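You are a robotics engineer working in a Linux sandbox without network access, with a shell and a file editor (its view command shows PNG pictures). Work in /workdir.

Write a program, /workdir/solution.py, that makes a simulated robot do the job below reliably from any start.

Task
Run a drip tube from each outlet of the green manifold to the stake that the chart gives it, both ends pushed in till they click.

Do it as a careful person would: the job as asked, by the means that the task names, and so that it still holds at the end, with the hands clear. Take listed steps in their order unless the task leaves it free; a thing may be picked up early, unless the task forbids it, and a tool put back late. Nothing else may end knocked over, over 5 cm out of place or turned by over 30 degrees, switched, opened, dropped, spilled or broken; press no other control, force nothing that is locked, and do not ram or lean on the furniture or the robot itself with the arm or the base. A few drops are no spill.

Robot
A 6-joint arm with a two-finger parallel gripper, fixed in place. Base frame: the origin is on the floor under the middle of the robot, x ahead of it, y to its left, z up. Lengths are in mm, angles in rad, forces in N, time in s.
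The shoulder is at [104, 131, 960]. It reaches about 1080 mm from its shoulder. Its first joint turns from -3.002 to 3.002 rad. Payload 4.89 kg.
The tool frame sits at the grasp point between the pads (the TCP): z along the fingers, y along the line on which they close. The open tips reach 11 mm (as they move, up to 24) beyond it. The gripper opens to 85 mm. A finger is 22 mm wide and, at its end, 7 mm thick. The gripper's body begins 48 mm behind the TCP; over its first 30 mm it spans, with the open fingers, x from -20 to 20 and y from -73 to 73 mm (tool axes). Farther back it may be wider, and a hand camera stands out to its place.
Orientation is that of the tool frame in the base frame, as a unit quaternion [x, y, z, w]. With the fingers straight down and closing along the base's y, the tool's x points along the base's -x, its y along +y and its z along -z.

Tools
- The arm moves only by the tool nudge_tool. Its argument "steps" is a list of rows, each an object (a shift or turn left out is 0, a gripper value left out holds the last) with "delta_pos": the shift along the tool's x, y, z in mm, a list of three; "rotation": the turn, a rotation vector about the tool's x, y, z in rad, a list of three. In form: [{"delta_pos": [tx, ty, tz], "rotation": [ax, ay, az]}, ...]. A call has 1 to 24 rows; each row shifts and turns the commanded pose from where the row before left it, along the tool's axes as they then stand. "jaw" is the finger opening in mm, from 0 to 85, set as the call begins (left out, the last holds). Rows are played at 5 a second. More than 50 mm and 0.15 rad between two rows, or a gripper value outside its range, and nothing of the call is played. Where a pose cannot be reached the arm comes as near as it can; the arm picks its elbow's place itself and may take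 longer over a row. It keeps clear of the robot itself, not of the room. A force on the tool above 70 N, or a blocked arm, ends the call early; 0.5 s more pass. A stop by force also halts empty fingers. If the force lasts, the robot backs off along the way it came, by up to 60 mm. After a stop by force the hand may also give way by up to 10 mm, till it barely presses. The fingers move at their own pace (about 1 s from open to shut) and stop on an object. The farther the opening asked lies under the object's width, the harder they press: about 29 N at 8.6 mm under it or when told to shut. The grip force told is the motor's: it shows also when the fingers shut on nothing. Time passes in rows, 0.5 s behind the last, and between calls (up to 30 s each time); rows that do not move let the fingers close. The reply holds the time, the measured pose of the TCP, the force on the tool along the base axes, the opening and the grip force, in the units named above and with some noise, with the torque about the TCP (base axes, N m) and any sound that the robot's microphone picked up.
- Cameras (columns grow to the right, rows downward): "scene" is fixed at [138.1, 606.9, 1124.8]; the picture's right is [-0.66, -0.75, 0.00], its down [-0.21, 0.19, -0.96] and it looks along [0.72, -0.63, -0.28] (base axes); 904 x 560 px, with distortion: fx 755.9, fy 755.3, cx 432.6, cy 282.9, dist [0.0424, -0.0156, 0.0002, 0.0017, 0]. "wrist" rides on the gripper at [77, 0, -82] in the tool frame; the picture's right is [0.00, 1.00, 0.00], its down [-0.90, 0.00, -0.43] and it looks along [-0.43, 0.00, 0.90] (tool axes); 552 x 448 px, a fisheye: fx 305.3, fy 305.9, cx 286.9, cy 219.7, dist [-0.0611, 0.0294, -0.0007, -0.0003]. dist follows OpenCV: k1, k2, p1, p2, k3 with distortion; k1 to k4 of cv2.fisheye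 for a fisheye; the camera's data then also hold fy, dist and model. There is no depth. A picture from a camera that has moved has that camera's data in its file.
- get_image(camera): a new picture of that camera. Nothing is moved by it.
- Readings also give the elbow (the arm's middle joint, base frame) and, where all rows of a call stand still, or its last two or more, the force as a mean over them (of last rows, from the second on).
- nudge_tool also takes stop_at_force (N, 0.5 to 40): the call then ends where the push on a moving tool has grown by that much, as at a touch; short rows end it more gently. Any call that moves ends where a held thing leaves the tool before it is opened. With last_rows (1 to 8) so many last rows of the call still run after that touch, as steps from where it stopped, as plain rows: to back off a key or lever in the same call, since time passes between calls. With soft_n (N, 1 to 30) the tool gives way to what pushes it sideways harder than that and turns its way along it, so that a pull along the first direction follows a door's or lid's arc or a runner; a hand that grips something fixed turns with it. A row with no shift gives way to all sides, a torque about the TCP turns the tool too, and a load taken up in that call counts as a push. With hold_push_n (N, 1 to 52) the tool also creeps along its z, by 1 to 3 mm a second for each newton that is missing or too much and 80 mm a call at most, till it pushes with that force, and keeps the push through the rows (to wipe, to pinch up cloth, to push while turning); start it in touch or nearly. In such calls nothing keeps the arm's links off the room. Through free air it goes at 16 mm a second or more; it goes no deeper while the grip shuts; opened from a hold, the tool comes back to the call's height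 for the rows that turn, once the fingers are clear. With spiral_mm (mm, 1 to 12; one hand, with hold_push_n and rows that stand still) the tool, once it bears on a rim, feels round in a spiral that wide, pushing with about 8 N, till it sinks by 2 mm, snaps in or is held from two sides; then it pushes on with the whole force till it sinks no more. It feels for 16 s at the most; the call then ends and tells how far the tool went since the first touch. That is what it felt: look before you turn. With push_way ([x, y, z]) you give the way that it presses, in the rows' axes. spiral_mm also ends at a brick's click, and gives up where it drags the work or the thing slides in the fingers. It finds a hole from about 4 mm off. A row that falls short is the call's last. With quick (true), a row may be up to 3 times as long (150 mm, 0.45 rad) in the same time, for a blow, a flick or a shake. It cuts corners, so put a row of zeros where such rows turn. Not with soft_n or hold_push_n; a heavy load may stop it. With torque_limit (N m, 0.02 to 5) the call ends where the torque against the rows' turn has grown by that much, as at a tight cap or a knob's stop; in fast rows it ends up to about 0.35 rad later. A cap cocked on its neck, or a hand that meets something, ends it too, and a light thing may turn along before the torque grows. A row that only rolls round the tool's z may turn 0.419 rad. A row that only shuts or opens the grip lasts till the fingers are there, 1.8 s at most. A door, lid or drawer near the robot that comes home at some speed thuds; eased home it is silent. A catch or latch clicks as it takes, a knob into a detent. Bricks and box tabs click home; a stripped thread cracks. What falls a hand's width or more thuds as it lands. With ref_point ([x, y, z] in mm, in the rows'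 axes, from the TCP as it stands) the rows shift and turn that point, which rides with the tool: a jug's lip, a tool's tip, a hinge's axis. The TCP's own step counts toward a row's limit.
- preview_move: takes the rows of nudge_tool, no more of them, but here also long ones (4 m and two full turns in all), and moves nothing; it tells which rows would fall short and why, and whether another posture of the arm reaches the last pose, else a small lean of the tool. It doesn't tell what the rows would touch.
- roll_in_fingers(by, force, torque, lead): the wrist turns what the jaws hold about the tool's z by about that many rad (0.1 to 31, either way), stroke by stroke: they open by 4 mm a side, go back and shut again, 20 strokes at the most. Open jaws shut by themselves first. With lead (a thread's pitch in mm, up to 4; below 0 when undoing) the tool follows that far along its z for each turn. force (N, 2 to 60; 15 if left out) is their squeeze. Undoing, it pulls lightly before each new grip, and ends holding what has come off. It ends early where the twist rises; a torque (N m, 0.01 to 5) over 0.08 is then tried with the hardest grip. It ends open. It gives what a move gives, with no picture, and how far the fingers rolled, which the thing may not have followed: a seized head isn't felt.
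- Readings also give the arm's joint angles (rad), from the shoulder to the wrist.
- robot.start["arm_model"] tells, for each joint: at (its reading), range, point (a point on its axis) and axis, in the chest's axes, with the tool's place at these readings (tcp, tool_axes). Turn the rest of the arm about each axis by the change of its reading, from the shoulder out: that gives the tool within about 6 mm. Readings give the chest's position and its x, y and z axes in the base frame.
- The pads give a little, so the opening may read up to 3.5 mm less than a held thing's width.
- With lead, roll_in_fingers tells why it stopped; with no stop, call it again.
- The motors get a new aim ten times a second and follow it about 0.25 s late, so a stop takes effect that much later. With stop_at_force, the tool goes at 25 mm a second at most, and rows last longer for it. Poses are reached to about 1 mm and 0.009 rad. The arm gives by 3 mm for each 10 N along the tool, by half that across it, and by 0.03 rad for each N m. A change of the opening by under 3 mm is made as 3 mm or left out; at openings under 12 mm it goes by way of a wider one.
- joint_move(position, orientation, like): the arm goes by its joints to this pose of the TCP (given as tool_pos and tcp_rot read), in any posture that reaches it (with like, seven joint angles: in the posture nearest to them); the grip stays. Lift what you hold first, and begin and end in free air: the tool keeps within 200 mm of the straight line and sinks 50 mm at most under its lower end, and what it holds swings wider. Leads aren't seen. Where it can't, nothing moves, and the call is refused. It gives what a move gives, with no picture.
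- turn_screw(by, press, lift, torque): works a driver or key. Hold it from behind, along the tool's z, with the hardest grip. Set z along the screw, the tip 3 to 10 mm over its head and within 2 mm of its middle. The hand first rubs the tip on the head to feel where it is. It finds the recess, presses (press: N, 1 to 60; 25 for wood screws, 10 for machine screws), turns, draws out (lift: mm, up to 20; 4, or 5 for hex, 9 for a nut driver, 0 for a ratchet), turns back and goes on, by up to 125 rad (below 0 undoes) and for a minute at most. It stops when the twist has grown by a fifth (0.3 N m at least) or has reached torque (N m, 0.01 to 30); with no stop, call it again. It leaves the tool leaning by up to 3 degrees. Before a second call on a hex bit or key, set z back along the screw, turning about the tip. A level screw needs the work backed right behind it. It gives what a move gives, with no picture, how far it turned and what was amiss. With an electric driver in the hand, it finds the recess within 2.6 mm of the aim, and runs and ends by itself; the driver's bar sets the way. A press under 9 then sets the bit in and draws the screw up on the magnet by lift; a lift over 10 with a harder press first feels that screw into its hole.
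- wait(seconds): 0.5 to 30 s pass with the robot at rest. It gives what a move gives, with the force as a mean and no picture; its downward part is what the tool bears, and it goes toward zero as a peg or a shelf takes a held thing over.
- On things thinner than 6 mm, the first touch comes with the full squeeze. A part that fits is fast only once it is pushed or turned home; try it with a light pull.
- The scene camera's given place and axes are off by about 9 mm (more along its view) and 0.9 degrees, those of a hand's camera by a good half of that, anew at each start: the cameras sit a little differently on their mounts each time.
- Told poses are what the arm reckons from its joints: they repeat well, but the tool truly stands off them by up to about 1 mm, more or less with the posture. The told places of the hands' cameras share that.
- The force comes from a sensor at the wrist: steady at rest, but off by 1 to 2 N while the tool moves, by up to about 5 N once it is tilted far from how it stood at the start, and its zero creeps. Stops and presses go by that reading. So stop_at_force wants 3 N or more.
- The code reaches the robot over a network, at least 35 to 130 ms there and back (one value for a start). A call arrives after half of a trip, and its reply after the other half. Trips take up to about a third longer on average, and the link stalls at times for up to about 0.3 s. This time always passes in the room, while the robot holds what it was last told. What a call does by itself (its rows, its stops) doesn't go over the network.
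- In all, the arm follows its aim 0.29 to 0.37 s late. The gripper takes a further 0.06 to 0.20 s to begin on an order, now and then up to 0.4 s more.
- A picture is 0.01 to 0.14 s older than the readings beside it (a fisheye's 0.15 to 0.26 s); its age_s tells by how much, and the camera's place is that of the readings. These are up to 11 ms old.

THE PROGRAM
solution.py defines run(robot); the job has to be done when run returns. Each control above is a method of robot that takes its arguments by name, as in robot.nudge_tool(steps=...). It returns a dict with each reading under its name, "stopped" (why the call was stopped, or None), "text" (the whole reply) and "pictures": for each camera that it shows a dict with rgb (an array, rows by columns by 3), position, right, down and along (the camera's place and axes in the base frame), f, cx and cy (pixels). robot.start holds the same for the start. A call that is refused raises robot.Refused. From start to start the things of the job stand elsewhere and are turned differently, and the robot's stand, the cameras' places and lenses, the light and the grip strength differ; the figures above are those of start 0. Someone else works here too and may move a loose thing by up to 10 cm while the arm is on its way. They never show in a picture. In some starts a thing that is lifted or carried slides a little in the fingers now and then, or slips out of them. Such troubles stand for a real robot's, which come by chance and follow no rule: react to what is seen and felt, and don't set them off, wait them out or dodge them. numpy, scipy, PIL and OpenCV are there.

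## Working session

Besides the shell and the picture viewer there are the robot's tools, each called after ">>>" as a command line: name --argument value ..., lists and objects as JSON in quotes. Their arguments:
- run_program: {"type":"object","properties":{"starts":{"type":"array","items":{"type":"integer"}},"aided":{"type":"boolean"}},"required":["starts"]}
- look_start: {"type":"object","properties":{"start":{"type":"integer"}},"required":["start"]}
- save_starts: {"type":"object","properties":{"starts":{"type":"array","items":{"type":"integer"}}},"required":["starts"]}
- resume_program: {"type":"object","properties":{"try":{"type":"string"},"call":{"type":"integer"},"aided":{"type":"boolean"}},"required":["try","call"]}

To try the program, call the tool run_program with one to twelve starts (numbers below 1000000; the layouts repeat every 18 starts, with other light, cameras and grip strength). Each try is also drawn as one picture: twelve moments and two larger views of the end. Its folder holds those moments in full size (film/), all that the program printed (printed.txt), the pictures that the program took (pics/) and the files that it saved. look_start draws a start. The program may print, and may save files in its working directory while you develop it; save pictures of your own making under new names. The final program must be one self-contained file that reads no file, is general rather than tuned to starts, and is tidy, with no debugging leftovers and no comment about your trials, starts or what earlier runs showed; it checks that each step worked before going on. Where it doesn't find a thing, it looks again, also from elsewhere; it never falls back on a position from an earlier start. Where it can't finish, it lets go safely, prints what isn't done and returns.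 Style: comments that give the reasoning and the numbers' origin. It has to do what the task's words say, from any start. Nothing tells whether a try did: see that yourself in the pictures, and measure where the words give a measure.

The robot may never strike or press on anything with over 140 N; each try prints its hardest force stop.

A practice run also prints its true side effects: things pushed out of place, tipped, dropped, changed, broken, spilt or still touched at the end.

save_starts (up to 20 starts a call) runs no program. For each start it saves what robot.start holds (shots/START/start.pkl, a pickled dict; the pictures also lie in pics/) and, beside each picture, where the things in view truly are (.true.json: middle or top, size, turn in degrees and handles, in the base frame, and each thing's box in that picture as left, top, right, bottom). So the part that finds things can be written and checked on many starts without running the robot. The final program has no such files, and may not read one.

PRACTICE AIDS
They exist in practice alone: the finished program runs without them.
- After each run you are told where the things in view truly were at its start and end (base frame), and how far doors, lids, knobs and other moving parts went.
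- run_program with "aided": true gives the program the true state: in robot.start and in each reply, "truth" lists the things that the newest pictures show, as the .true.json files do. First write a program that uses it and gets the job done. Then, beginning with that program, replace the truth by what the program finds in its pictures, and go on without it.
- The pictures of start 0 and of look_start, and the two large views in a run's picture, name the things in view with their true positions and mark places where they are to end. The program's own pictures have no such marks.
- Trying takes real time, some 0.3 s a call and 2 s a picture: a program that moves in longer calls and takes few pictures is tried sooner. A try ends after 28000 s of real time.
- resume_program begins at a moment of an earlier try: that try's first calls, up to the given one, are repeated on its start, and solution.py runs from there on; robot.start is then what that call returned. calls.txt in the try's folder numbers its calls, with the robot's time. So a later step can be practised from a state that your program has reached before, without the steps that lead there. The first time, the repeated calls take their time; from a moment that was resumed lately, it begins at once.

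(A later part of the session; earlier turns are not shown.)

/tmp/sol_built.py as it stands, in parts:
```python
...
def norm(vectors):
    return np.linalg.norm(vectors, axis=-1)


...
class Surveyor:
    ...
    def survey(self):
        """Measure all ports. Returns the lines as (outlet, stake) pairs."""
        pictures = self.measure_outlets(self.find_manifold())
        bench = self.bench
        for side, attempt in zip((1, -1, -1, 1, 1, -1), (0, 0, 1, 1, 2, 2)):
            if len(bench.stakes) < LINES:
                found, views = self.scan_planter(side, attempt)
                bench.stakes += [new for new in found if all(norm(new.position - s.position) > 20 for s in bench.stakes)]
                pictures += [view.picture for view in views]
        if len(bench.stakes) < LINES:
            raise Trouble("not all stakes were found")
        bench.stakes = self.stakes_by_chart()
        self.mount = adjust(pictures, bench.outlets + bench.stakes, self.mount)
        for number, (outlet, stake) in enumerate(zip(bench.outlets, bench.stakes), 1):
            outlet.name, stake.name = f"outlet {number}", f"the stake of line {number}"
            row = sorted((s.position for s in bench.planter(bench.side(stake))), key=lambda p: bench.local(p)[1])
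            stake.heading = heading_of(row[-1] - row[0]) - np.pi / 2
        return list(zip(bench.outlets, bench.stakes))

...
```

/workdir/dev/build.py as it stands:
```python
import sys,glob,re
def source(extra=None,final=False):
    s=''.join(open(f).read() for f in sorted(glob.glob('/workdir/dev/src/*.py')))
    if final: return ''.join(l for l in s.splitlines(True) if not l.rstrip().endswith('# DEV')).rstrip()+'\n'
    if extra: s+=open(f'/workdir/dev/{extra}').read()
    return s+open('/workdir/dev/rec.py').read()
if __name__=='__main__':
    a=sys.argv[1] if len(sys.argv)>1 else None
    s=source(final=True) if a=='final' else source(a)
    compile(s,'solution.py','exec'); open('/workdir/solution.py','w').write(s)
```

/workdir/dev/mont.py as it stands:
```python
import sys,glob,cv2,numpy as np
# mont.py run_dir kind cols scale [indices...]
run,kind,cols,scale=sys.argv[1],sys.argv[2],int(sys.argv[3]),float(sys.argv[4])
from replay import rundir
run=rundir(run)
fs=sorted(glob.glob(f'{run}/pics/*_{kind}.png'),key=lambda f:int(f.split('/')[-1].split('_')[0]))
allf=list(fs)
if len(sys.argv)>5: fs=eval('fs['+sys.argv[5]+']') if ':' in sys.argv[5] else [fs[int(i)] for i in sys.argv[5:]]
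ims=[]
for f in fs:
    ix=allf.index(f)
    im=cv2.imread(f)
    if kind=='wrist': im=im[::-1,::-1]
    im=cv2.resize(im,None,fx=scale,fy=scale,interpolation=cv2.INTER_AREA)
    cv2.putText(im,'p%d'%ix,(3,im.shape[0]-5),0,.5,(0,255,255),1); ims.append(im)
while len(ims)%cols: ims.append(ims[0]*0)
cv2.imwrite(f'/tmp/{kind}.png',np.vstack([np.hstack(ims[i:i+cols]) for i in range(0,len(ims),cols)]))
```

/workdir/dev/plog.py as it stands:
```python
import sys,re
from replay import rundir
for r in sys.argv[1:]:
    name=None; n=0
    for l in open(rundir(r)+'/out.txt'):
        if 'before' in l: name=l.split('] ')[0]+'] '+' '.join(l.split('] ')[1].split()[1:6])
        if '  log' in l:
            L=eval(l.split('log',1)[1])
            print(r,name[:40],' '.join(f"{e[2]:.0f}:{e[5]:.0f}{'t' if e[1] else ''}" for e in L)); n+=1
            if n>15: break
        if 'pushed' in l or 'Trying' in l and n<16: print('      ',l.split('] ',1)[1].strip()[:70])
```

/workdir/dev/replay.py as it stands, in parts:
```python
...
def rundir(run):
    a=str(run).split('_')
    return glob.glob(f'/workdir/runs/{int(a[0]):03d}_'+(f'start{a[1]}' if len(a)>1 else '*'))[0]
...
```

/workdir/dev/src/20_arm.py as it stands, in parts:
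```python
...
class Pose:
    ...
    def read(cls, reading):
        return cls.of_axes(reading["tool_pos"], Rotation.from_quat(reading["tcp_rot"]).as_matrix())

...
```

View /tmp/o.png

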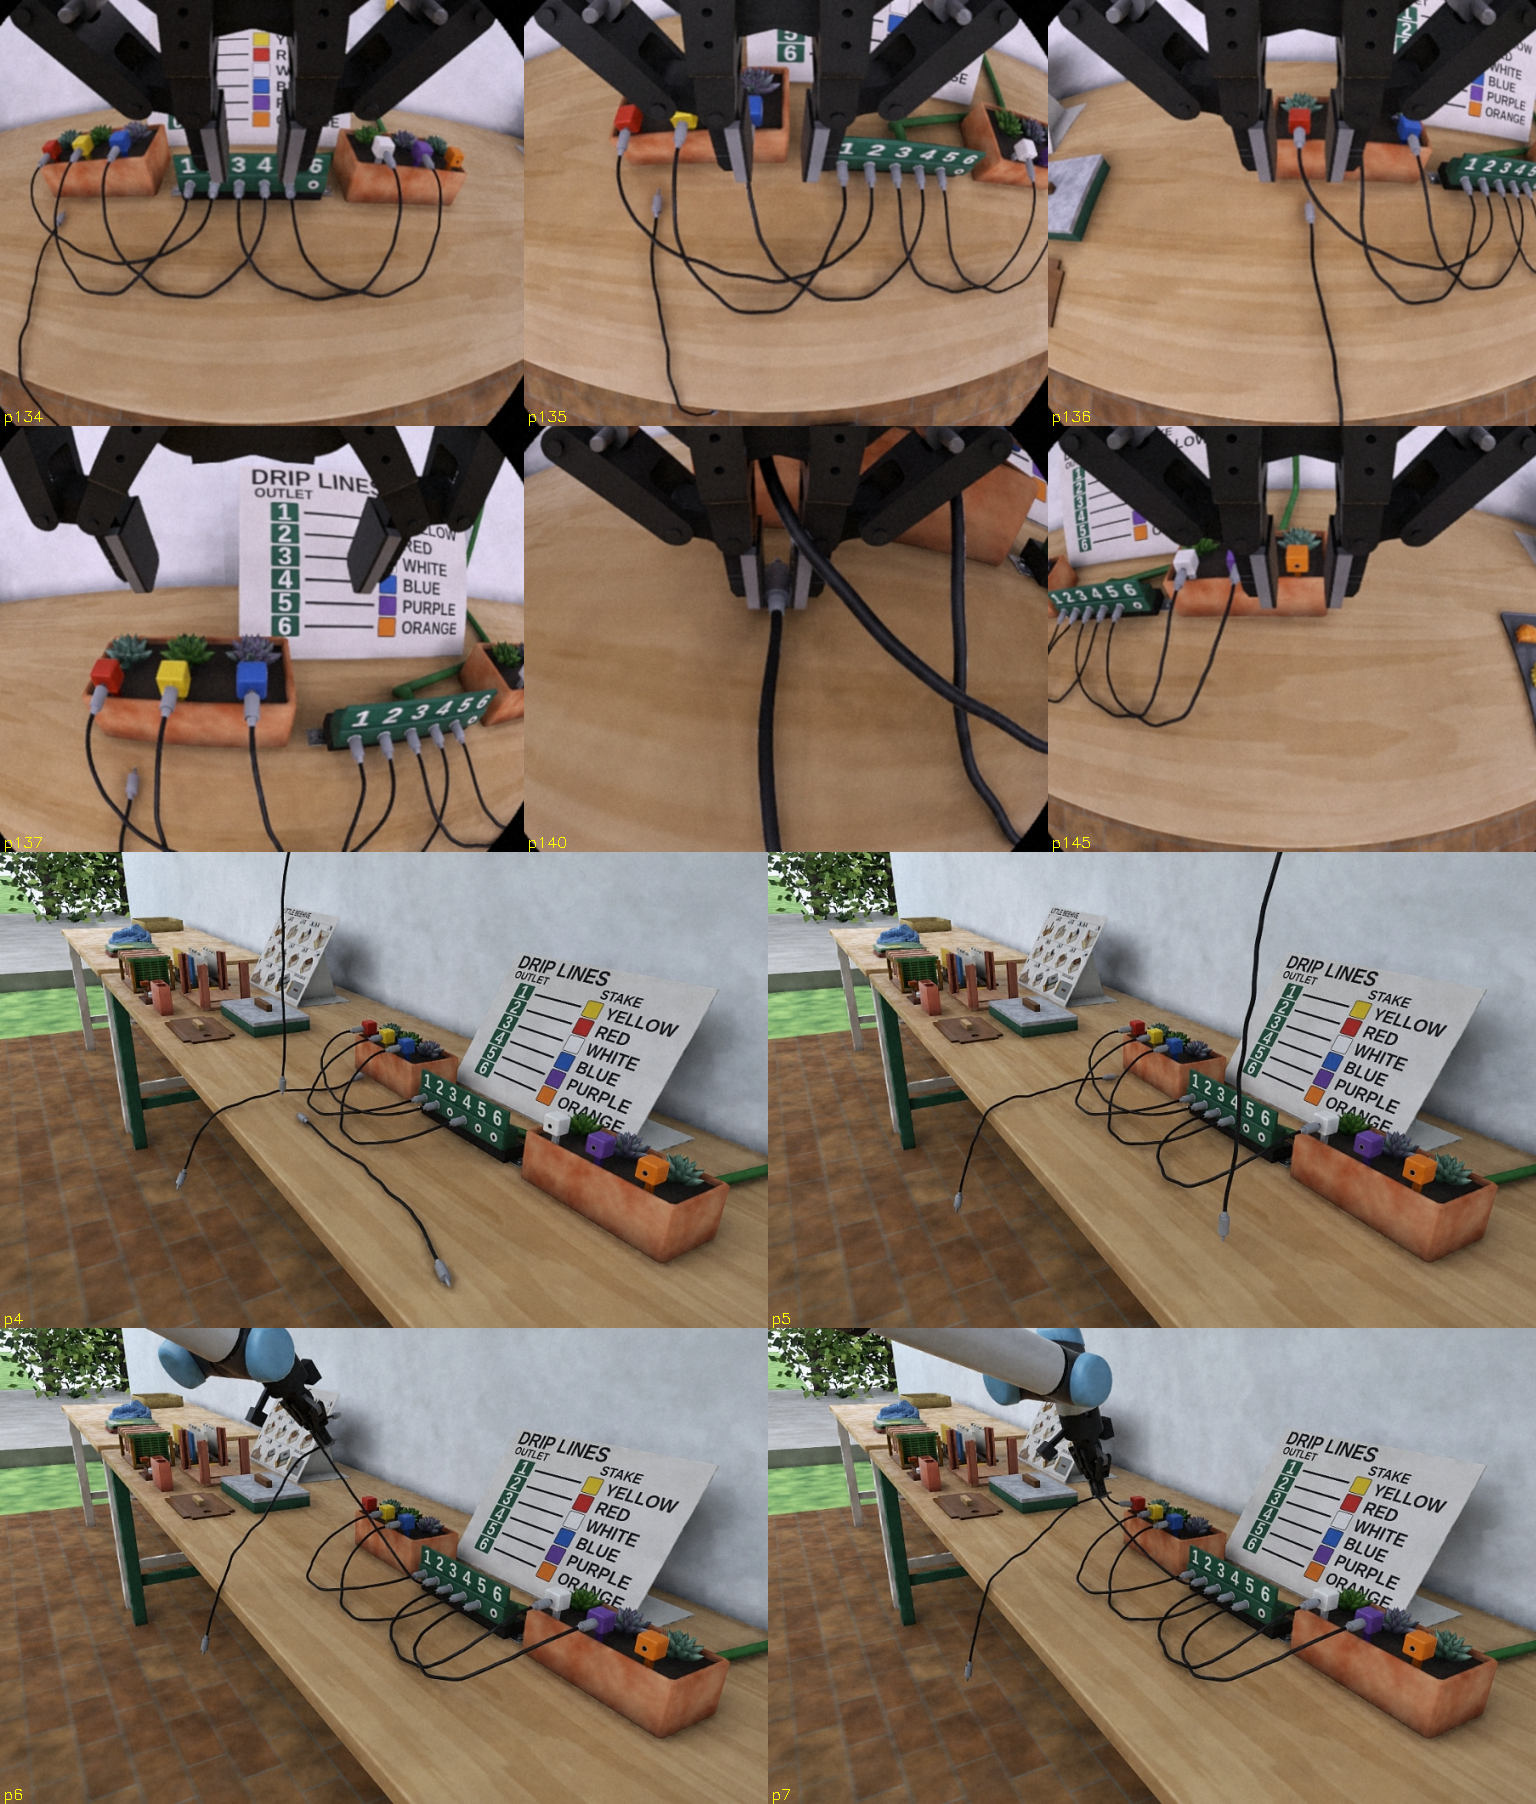

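```bash
cd /workdir/dev; cat > moved.py <<'E'
import sys,re,numpy as np
from replay import rundir
for r in sys.argv[1:]:
    prev=None; k=''; out=[]
    for l in open(rundir(r)+'/out.txt'):
        t=l.split('] ',1)[-1]
        if t[:2] in('A ','B '): k=t[0]
        if t.startswith('Setback') or t.startswith('Trying'): k=k.lower()
        if t.startswith('map'):
            M=np.array([e[:2] for e in eval(t[t.index('['):]) if e[2]<40 and e[4]>.79 or e[2]==6]).reshape(-1,2)
            if prev is not None and len(prev) and len(M):
                d=np.linalg.norm(M[:,None]-prev,axis=-1).min(1); out.append(k+str(sorted(int(x) for x in d if x>12)).replace(' ',''))
            prev=M
    print(r,' '.join(out[:14]))
E
python3 moved.py 17_7 17_17 17_4 17_2 33_0 33_4 33_5 33_13; python3 mont.py 33_4 scene 2 0.85 1 2; python3 mont.py 33_4 wrist 3 0.93 20 28 38; python3 -c "
import cv2,numpy as np
a,b=cv2.imread('/tmp/wrist.png'),cv2.imread('/tmp/scene.png'); w=min(a.shape[1],b.shape[1]); cv2.imwrite('/tmp/o.png',np.vstack([a[:,:w],b[:,:w]]))"; python3 - <<'E'
import re
s=open('plog.py').read().replace("eval(l.split('log',1)[1])","eval(l.split('log',1)[1].split('#')[0])"); open('plog.py','w').write(s)
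E
python3 plog.py 33_0 33_4 33_5 33_13 | grep -A1 "] the stake" | grep -v "^--" | sed 's/the stake of line//; s/pushed//' | cut -c1-200 | paste - - | cut -c1-290;  grep -h "] planter" ../runs/033_start{0,5,13}/out.txt
```

```text
17_7 A[74] B[] a[27,50] A[16,137] B[231] a[35,47] A[50] B[231] A[66] B[230] A[64] B[231] a[] a[53]
17_17 A[13,17,18,79] B[] A[167] B[] A[163] B[] A[15,102] B[] A[174] B[] A[267]
17_4 A[45,101,125] B[] A[168] B[] A[25,38,79,104] B[] A[49] B[] A[268] B[] a[] a[54] a[] a[]
17_2 a[98,112] A[32,37,68] B[] A[18,21,100] B[] A[72] b[16,41] b[] b[] b[] b[] b[] b[] b[]
33_0 A[62] B[] A[83] B[] A[14,15,16,17,110] B[] A[31] B[] A[148] B[] a[] a[] a[] a[]
33_4 a[18,75] A[35,57,114,129] B[34] A[79] B[] A[59,205] B[] A[39,52,70] B[] A[117] B[] a[] b[89] b[]
33_5 a[16,53] A[37,46,63,82] B[] A[20,26,61] B[95] A[18,38,120] B[] A[65] B[] a[] a[203] a[15,41,74] A[21,110] B[185]
33_13 a[13,72] A[45,51] B[] A[121] B[] A[97] B[] A[69,89,130] B[] A[94] B[] a[] a[] a[139]
33_0 [c108 p37 227s]  4 1:0 4:2 5:3 8:4 8:4 8:6 9:7 9:8 12:0t	         4 snap 9.3 slid 0.25 [13.52 -0.86  0.36] [ 3.
33_0 [c197 p58 418s]  1 2:-0 4:1 5:2 8:3 8:4 9:6 9:7 13:0t 13:7 14:3t	         1 snap 12.8 slid -0.5 [14.32 -0.22 -0.09] [0.
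33_0 [c287 p79 610s]  2 2:0 4:1 5:3 8:2 9:6 9:7 10:8 13:-0t	         2 snap 9.9 slid -0.75 [13.76 -0.28  0.08] [ 0
33_0 [c374 p100 789s]  3 2:0 4:2 6:3 7:5 7:6 8:8 10:3t 10:6 11:8 12:4t	         3 snap 11.0 slid 1.0 [12.33 -0.98 -0.11] [0.2
33_0 [c465 p121 978s]  5 2:0 3:1 5:4 6:2 8:5 8:6 9:8 12:0t 12:6	         5 snap 8.9 slid 0.5 [12.62 -0.23 -0.12] [-0.0
33_4 [c133 p45 298s]  4 2:1 3:4 4:4 4:5 6:5 6:8 7:9t 8:8t 8:8t 8:11t 8:9t 9:11t 9:10t 9:10t	         4  9.1 slid -0.5 [ 7.96 -0.17  0.07] [-0.53 -
33_4 [c232 p66 540s]  1 2:1 3:3 4:6 5:7 6:6 7:6 7:8 8:7t 9:7t 9:10 10:7t 12:3t	         1 snap 10.1 slid 0.0 [11.68 -0.27 -0.37] [ 0.
33_4 [c325 p87 752s]  2 2:0 3:2 5:5 6:5 7:8 7:6t 7:9 8:9t 8:8t 8:10t 9:10t 9:10t 9:10t 9:10t	         2  9.3 slid -0.5 [ 9.56 -1.25  0.75] [-0.67 -
33_4 [c424 p108 982s]  3 2:1 3:5 4:6 4:7 6:6 6:7 7:7t 7:7t 7:11 8:7t 8:10 9:10t 9:7t 10:8t 10:11t 10:7t	         3  10.5 slid -0.5 [10.8   1.03  0.52] [0.92 0
33_4 [c527 p130 1221s]  5 2:0 4:2 6:3 7:6 8:7 9:9 11:2t 11:5 12:6	         5 snap 8.6 slid -0.25 [12.46 -0.35 -0.14] [0.
33_4 [c743 p200 1645s]  2 2:1 3:3 4:4 5:5 6:4 6:7 6:8 8:8t 8:8t 8:10t 8:7t 9:10t 9:10t 9:11t 9:8t	         2  9.1 slid -1.25 [ 9.83 -1.08 -1.14] [ 0.61 
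33_4 [c865 p231 1895s]  2 2:1 2:7 2:8t 2:10t 3:10t 3:9t 4:5t 6:5 6:6 7:8 9:6t 9:10 9:8t 10:8t 10:10t 10:10t 11:8t 11:10t	         2  11.4 slid 2.25 [10.43  0.09 -2.58] [ 4.31 
33_4 [c1009 p270 2213s]  2 2:1 4:4 4:5 6:4 6:5 6:8 8:6t 8:9 9:9t 11:3t 11:6 11:8 12:6t	         2 snap 10.9 slid -1.0 [11.03  0.48 -1.2 ] [-1
33_5 [c133 p45 312s]  4 2:-1 4:2 6:3 7:4 7:5 7:6 8:7 10:2t 10:7 11:10 13:5t	         4 snap 11.1 slid 0.0 [12.44  0.14  0.18] [-0.
33_5 [c225 p66 527s]  1 2:1 3:2 6:2 7:5 7:6 8:8 11:-0t 11:6 12:6	         1 snap 8.2 slid -1.0 [12.25  0.1   0.08] [0.1
33_5 [c313 p87 730s]  2 2:0 3:2 6:2 7:5 7:6 8:7 8:9 11:-1t 12:5	         2 snap 8.5 slid -0.75 [12.8  -0.6  -0.16] [ 1
33_5 [c400 p108 921s]  3 2:1 4:3 5:4 6:5 6:5 8:7 8:8 10:0t	         3 snap 8.4 slid -0.5 [10.74  0.63  0.9 ] [0.6
33_5 [c562 p153 1275s]  5 2:2 3:4 4:5 5:3 6:5 6:6 7:7 8:5t 8:8 11:2t	         5 snap 7.8 slid 0.0 [11.92  0.96  0.56] [2.79
33_5 [c652 p174 1477s]  6 1:1 4:3 4:4 6:5 6:5 7:6 8:8 9:4t 9:6 9:8 12:4t	         6 snap 9.2 slid -0.25 [11.54  0.44 -0.6 ] [0.
33_13 [c133 p45 300s]  4 2:0 3:4 3:6 4:7 4:8 6:2t 7:10 8:6t 8:10 9:9t 10:9t 10:6t 10:11 11:9t 12:9t 12:9t 13:9t	         4  12.7 slid -0.25 [11.52 -2.12  0.49] [0.23 
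33_13 [c237 p66 555s]  1 2:0 3:3 4:7 6:5 6:6 6:9 8:6t 8:11 9:6t 9:8 10:8t 12:4t 12:8 14:4t	         1 snap 11.7 slid 0.25 [12.7  -0.38 -0.57] [ 1
33_13 [c334 p87 779s]  2 2:1 3:3 4:5 4:6 6:6 6:8 8:4t 8:8 9:5t 9:8 10:4t 10:8 13:4t	         2 snap 10.5 slid -0.25 [12.12 -0.16 -0.66] [ 
33_13 [c429 p108 991s]  3 2:0 3:4 4:5 4:8 5:5t 5:6 7:7 7:11 8:7t 9:7t 9:8 10:8t 11:8t 11:8t 12:9t 12:9t 13:8t	         3  13.2 slid -0.5 [12.63  2.02  0.09] [ 2.35 
33_13 [c531 p129 1235s]  5 1:2 3:5 4:7 4:8 6:3t 6:3 6:10 7:7t 7:9 8:11t 9:8t 9:8t 9:12t 10:9t 10:9t 11:7t	         5  10.1 slid -0.5 [ 9.94 -0.16 -2.69] [ 0.79 
[c106 p36 224s] planter [-0.5-0.4j -0.5-0.6j -0.2-0.2j] 0.1
[c195 p57 414s] planter [-0.3+0.2j -0.2-0.1j] -0.1
[c285 p78 606s] planter [0.6+0.4j] 0.0
[c372 p99 785s] planter [0.3-0.2j 0.5-0.3j 0.5-0.6j] 0.1
[c463 p120 974s] planter [-0.5+0.3j -0.7+0.3j] -0.2
[c624 p176 1279s] planter [-27.5-16.1j] 0.0
[c131 p44 308s] planter [ 0.1+0.2j  0. +0.5j -0.1-0.3j] -0.1
[c223 p65 524s] planter [ 0.-0.4j -0.-0.3j] 0.1
[c311 p86 727s] planter [0.-0.1j] 0.0
[c398 p107 917s] planter [0.2-0.1j 0.3+0.j  0.1+0.1j] -0.0
[c560 p152 1272s] planter [0.2-0.1j 0.1-0.2j] -0.1
[c650 p173 1473s] planter [-0.7-0.j] 0.0
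[c131 p44 296s] planter [-0. -0.j  -0.1+0.2j  0. +0.j ] 0.0
[c235 p65 551s] planter [3.8-0.j  2.4-0.9j] 1.4
[c332 p86 776s] planter [0.1+0.2j] 0.0
[c427 p107 988s] planter [-0. -0.j  -0.1+0.1j -0.3+0.1j] -0.1
[c529 p128 1232s] planter [ 1.3+4.3j -0.4+3.1j] -1.7
```

View /tmp/o.png

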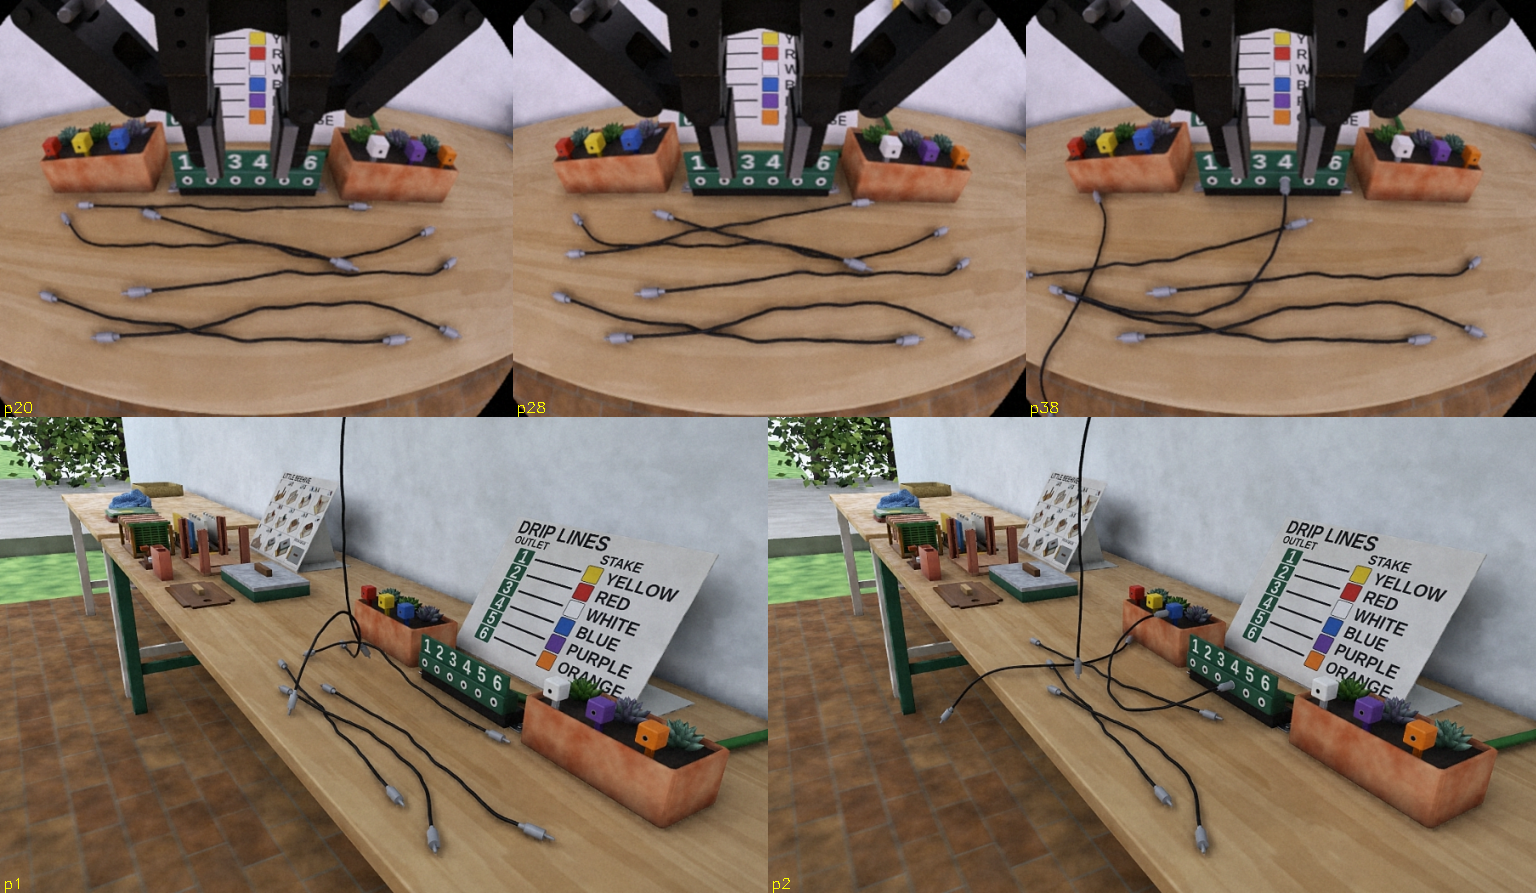

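```bash
cd /workdir/dev; wc -l src/*; cat src/10_head.py src/20_arm.py
```

```text
   80 src/10_head.py
  138 src/20_arm.py
  236 src/30_view.py
  133 src/40_connector.py
  158 src/50_bench.py
  176 src/60_eyes.py
  443 src/70_job.py
 1364 total
"""Run a drip tube from each outlet of the manifold to the stake that the chart gives it.

Lengths are in mm, angles in rad and forces in N. Positions are in the base frame.
"""
import itertools

import cv2
import numpy as np
from scipy import ndimage
from scipy.optimize import least_squares, linear_sum_assignment
from scipy.spatial.transform import Rotation

DEG = np.pi / 180
UP = np.array([0.0, 0.0, 1.0])

# Nominal sizes of the parts, measured in pictures. They differ by some percent, so they
# only guide searches and set clearances; whatever has to fit is measured on the spot.
LINES = 6
OUTLET_PITCH, OUTLET_HEIGHT = 36.0, 40.0
STAKE_HALF = 13.0
TUBE_LENGTH = 428.0
# A connector along its axis, from the middle of its body: collar, body and barb.
COLLAR_END, BODY_HALF, BARB_TIP = -19.0, 11.0, 23.0
COLLAR_RADIUS, BODY_RADIUS, BARB_RADIUS, TUBE_RADIUS = 3.7, 6.5, 2.3, 2.5
BARB = BARB_TIP - BODY_HALF
# This deep in a hole, the barb is past the first of its two ridges and stays by itself.
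FIRST_RIDGE = 5.8
# From the rear face of a connector that is in so far to the back of the stake's head.
SPAN = BODY_HALF + BARB_TIP - FIRST_RIDGE + 2 * STAKE_HALF

# The hand, measured in pictures: where the nearly shut fingers end along the tool's z, half
# their width, and the opening with which a connector is taken. Opened to SPAN they are shorter.
FINGER_END, FINGER_HALF, JAW_OPEN, SPAN_FINGER_END = 23.4, 11.0, 22.0, 19.3
# Its outline at that opening: height over the fingertips, front x, rear x, half span along y.
HAND = np.array([(0, -11, 11, 19), (7, -11, 11, 24), (36, -11, 11, 25), (46, -14, 14, 43), (85, -19, 19, 64),
                 (101, -19, 19, 64), (103, -56, 100, 64), (150, -56, 100, 50)], float)
# The hand camera's place in the tool frame and its lean toward the fingers, from the robot's data.
CAMERA, CAMERA_LEAN = np.array([77.0, 0.0, -82.0]), np.arcsin(0.43)
# The arm gives this many mm for each N of a level push.
GIVE = 0.3
# With the TCP this high over the bench, the fingertips clear the stakes (115) and their plants.
TRAVEL_HEIGHT = 165.0


class Trouble(Exception):
    """A step did not work out."""


def ahead(heading):
    """Level unit vector along a heading."""
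    return np.array([np.cos(heading), np.sin(heading), 0.0])


def left(heading):
    """Level unit vector to the left of a heading."""
    return ahead(heading + np.pi / 2)


def frame(heading):
    """Rows: ahead, left and up."""
    return np.array([ahead(heading), left(heading), UP])


def grid(*ranges):
    """All combinations of the values, as an array of points."""
    return np.stack(np.meshgrid(*ranges, indexing="ij"), -1).squeeze().astype(float)


def heading_of(vector):
    return np.arctan2(vector[1], vector[0])


def wrap(angle):
    return (angle + np.pi) % (2 * np.pi) - np.pi


def norm(vectors):
    return np.linalg.norm(vectors, axis=-1)


# ---------------------------------------------------------------------------- the arm

class Pose:
    """A pose of the tool. The hand faces along `heading`, its camera behind it; `tilt` swings
    the fingertips forward from straight down, and `roll` swings them to the left."""

    def __init__(self, position, heading, tilt=0.0, roll=0.0):
        self.position = np.array(position, float)
        self.heading, self.tilt, self.roll = heading, tilt, roll
        turn = Rotation.from_euler("ZXY", [heading, roll, -tilt])
        self.axes = turn.as_matrix() * [-1, 1, -1]

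    @classmethod
    def of_axes(cls, position, axes):
        heading, roll, back = Rotation.from_matrix(axes * [-1, 1, -1]).as_euler("ZXY")
        return cls(position, heading, -back, roll)

    @classmethod
    def read(cls, reading):
        return cls.of_axes(reading["tool_pos"], Rotation.from_quat(reading["tcp_rot"]).as_matrix())

    def turned(self, pivot, rotation_vector):
        turn = Rotation.from_rotvec(rotation_vector).as_matrix()
        return Pose.of_axes(pivot + turn @ (self.position - pivot), turn @ self.axes)

    def at(self, position):
        return Pose(position, self.heading, self.tilt, self.roll)

    def shifted(self, shift):
        return self.at(self.position + shift)

    def at_height(self, z):
        return self.at([*self.position[:2], z])

    def carrying(self, tool_point):
        """The pose that brings this point of the tool, not the TCP, to the position."""
        return self.shifted(-self.axes @ tool_point)

    def point(self, tool_points):
        return self.position + np.asarray(tool_points) @ self.axes.T


class Arm:
    """Turns poses into rows of nudge_tool. Rows count from the commanded pose, which no
    reading tells, so it is kept here as `aim`."""

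    STILL = {"delta_pos": [0, 0, 0]}

    def __init__(self, robot):
        self.robot = robot
        self.reading = robot.start
        self.aim = Pose.read(robot.start)
        self.heard = ""
        model = robot.start["arm_model"]
        point, axis = np.array(model["point"]), np.array(model["axis"])
        self.shoulder = point[0] + robot.start["chest position"]
        self.hand_length = (model["tcp"] - point[5]) @ axis[6]
        self.wrist_length = abs((point[6] - point[5]) @ axis[5])
        self.side_offset = (point[5] - point[0]) @ axis[1]
        self.length = norm(np.cross(point[[3, 4]] - point[[1, 3]], axis[1])).sum()
        self.turn_limit = model["range"][6][1]

    @property
    def pose(self):
        return Pose.read(self.reading)

    @property
    def opening(self):
        return self.reading["opening"]

    @property
    def force(self):
        return np.array(self.reading.get("mean force", self.reading["contact_force"]))

    def _plane(self, pose):
        """The wrist's middle as seen from the shoulder, and the heading of the arm's plane."""
        wrist = pose.position - self.hand_length * pose.axes[:, 2] - self.shoulder
        return wrist, heading_of(wrist) - np.arcsin(min(1, self.side_offset / norm(wrist[:2])))

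    def spare_reach(self, pose):
        """By how much upper arm and forearm are short of being stretched straight."""
        wrist, plane = self._plane(pose)
        link = np.cross(pose.axes[:, 2], left(plane))
        return self.length - norm(wrist - self.wrist_length * link / norm(link))

    def heading_toward(self, pose, side):
        """The pose's heading as near as the last joint allows. Pointing back at the robot, the hand
        keeps to the given side, since the way round by the other would coil a plugged tube."""
        plane = self._plane(pose)[1]
        turn = wrap(pose.heading - plane - side * 45 * DEG) + side * 45 * DEG
        return plane + np.clip(turn, 0.2 - self.turn_limit, self.turn_limit - 0.2)

    def _angles(self, pose):
        """Heading, tilt and roll, the heading counted so that the last joint stays in range."""
        plane = self._plane(pose)[1]
        limit = self.turn_limit - 0.05
        return np.array([plane + np.clip(wrap(pose.heading - plane), -limit, limit), pose.tilt, pose.roll])

    def move(self, *way, step=48.0, turn_step=0.145, rest=0, **options):
        """Go straight from pose to pose and stand for `rest` rows. False if it was stopped."""
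        poses = [self.aim]
        for goal in way:
            start, a, b = poses[-1].position, self._angles(poses[-1]), self._angles(goal)
            turn = np.abs(b - a).sum()
            count = int(max(1, np.ceil(norm(goal.position - start) / step), np.ceil(turn / turn_step)))
            for t in np.arange(1, count + 1) / count:
                poses.append(Pose(start + t * (goal.position - start), *(a + t * (b - a))))
        rows = [{"delta_pos": ((q.position - p.position) @ p.axes).tolist(),
                 "rotation": Rotation.from_matrix(p.axes.T @ q.axes).as_rotvec().round(7).tolist()}
                for p, q in zip(poses, poses[1:])] + [self.STILL] * rest
        for first in range(0, len(rows), 24):
            self.reading = self.robot.nudge_tool(steps=rows[first:first + 24], **options)
            self.heard += self.reading.get("heard", "")
            self.aim = poses[min(first + 24, len(poses) - 1)]
            stopped = self.reading["stopped"]
            if stopped:
                turned = not np.allclose(poses[0].axes, self.aim.axes, atol=1e-4)
                self.aim = self.pose if turned or "measured one" in stopped else self.aim.at(self.pose.position)
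                return False
        # Each pose is reached with a scatter under 1 mm, which is averaged; more is a real offset.
        error = self.pose.position - self.aim.position
        if "hold_push_n" in options:
            self.aim = self.aim.shifted(error)
        elif way and norm(self.force) < 4:
            self.aim = self.aim.shifted(error * (1.0 if norm(error) > 2.5 else 0.25))
        return True

    def glide(self, goal, rows, arch=0.0):
        """Go over an arch with a smooth start and stop, so that a hanging tube does not swing."""
        start, a, b = self.aim.position, self._angles(self.aim), self._angles(goal)
        return self.move(*(Pose(start + t * (goal.position - start) + 4 * t * (1 - t) * arch * UP, *(a + t * (b - a)))
                           for t in (1 - np.cos(np.linspace(0, np.pi, rows + 1)[1:])) / 2))

    def grip(self, jaw):
        """Set the opening and wait for the fingers, which take 5 rows from open to shut."""
        self.move(rest=2 + int(abs(self.opening - jaw) / 17), jaw=jaw)
```

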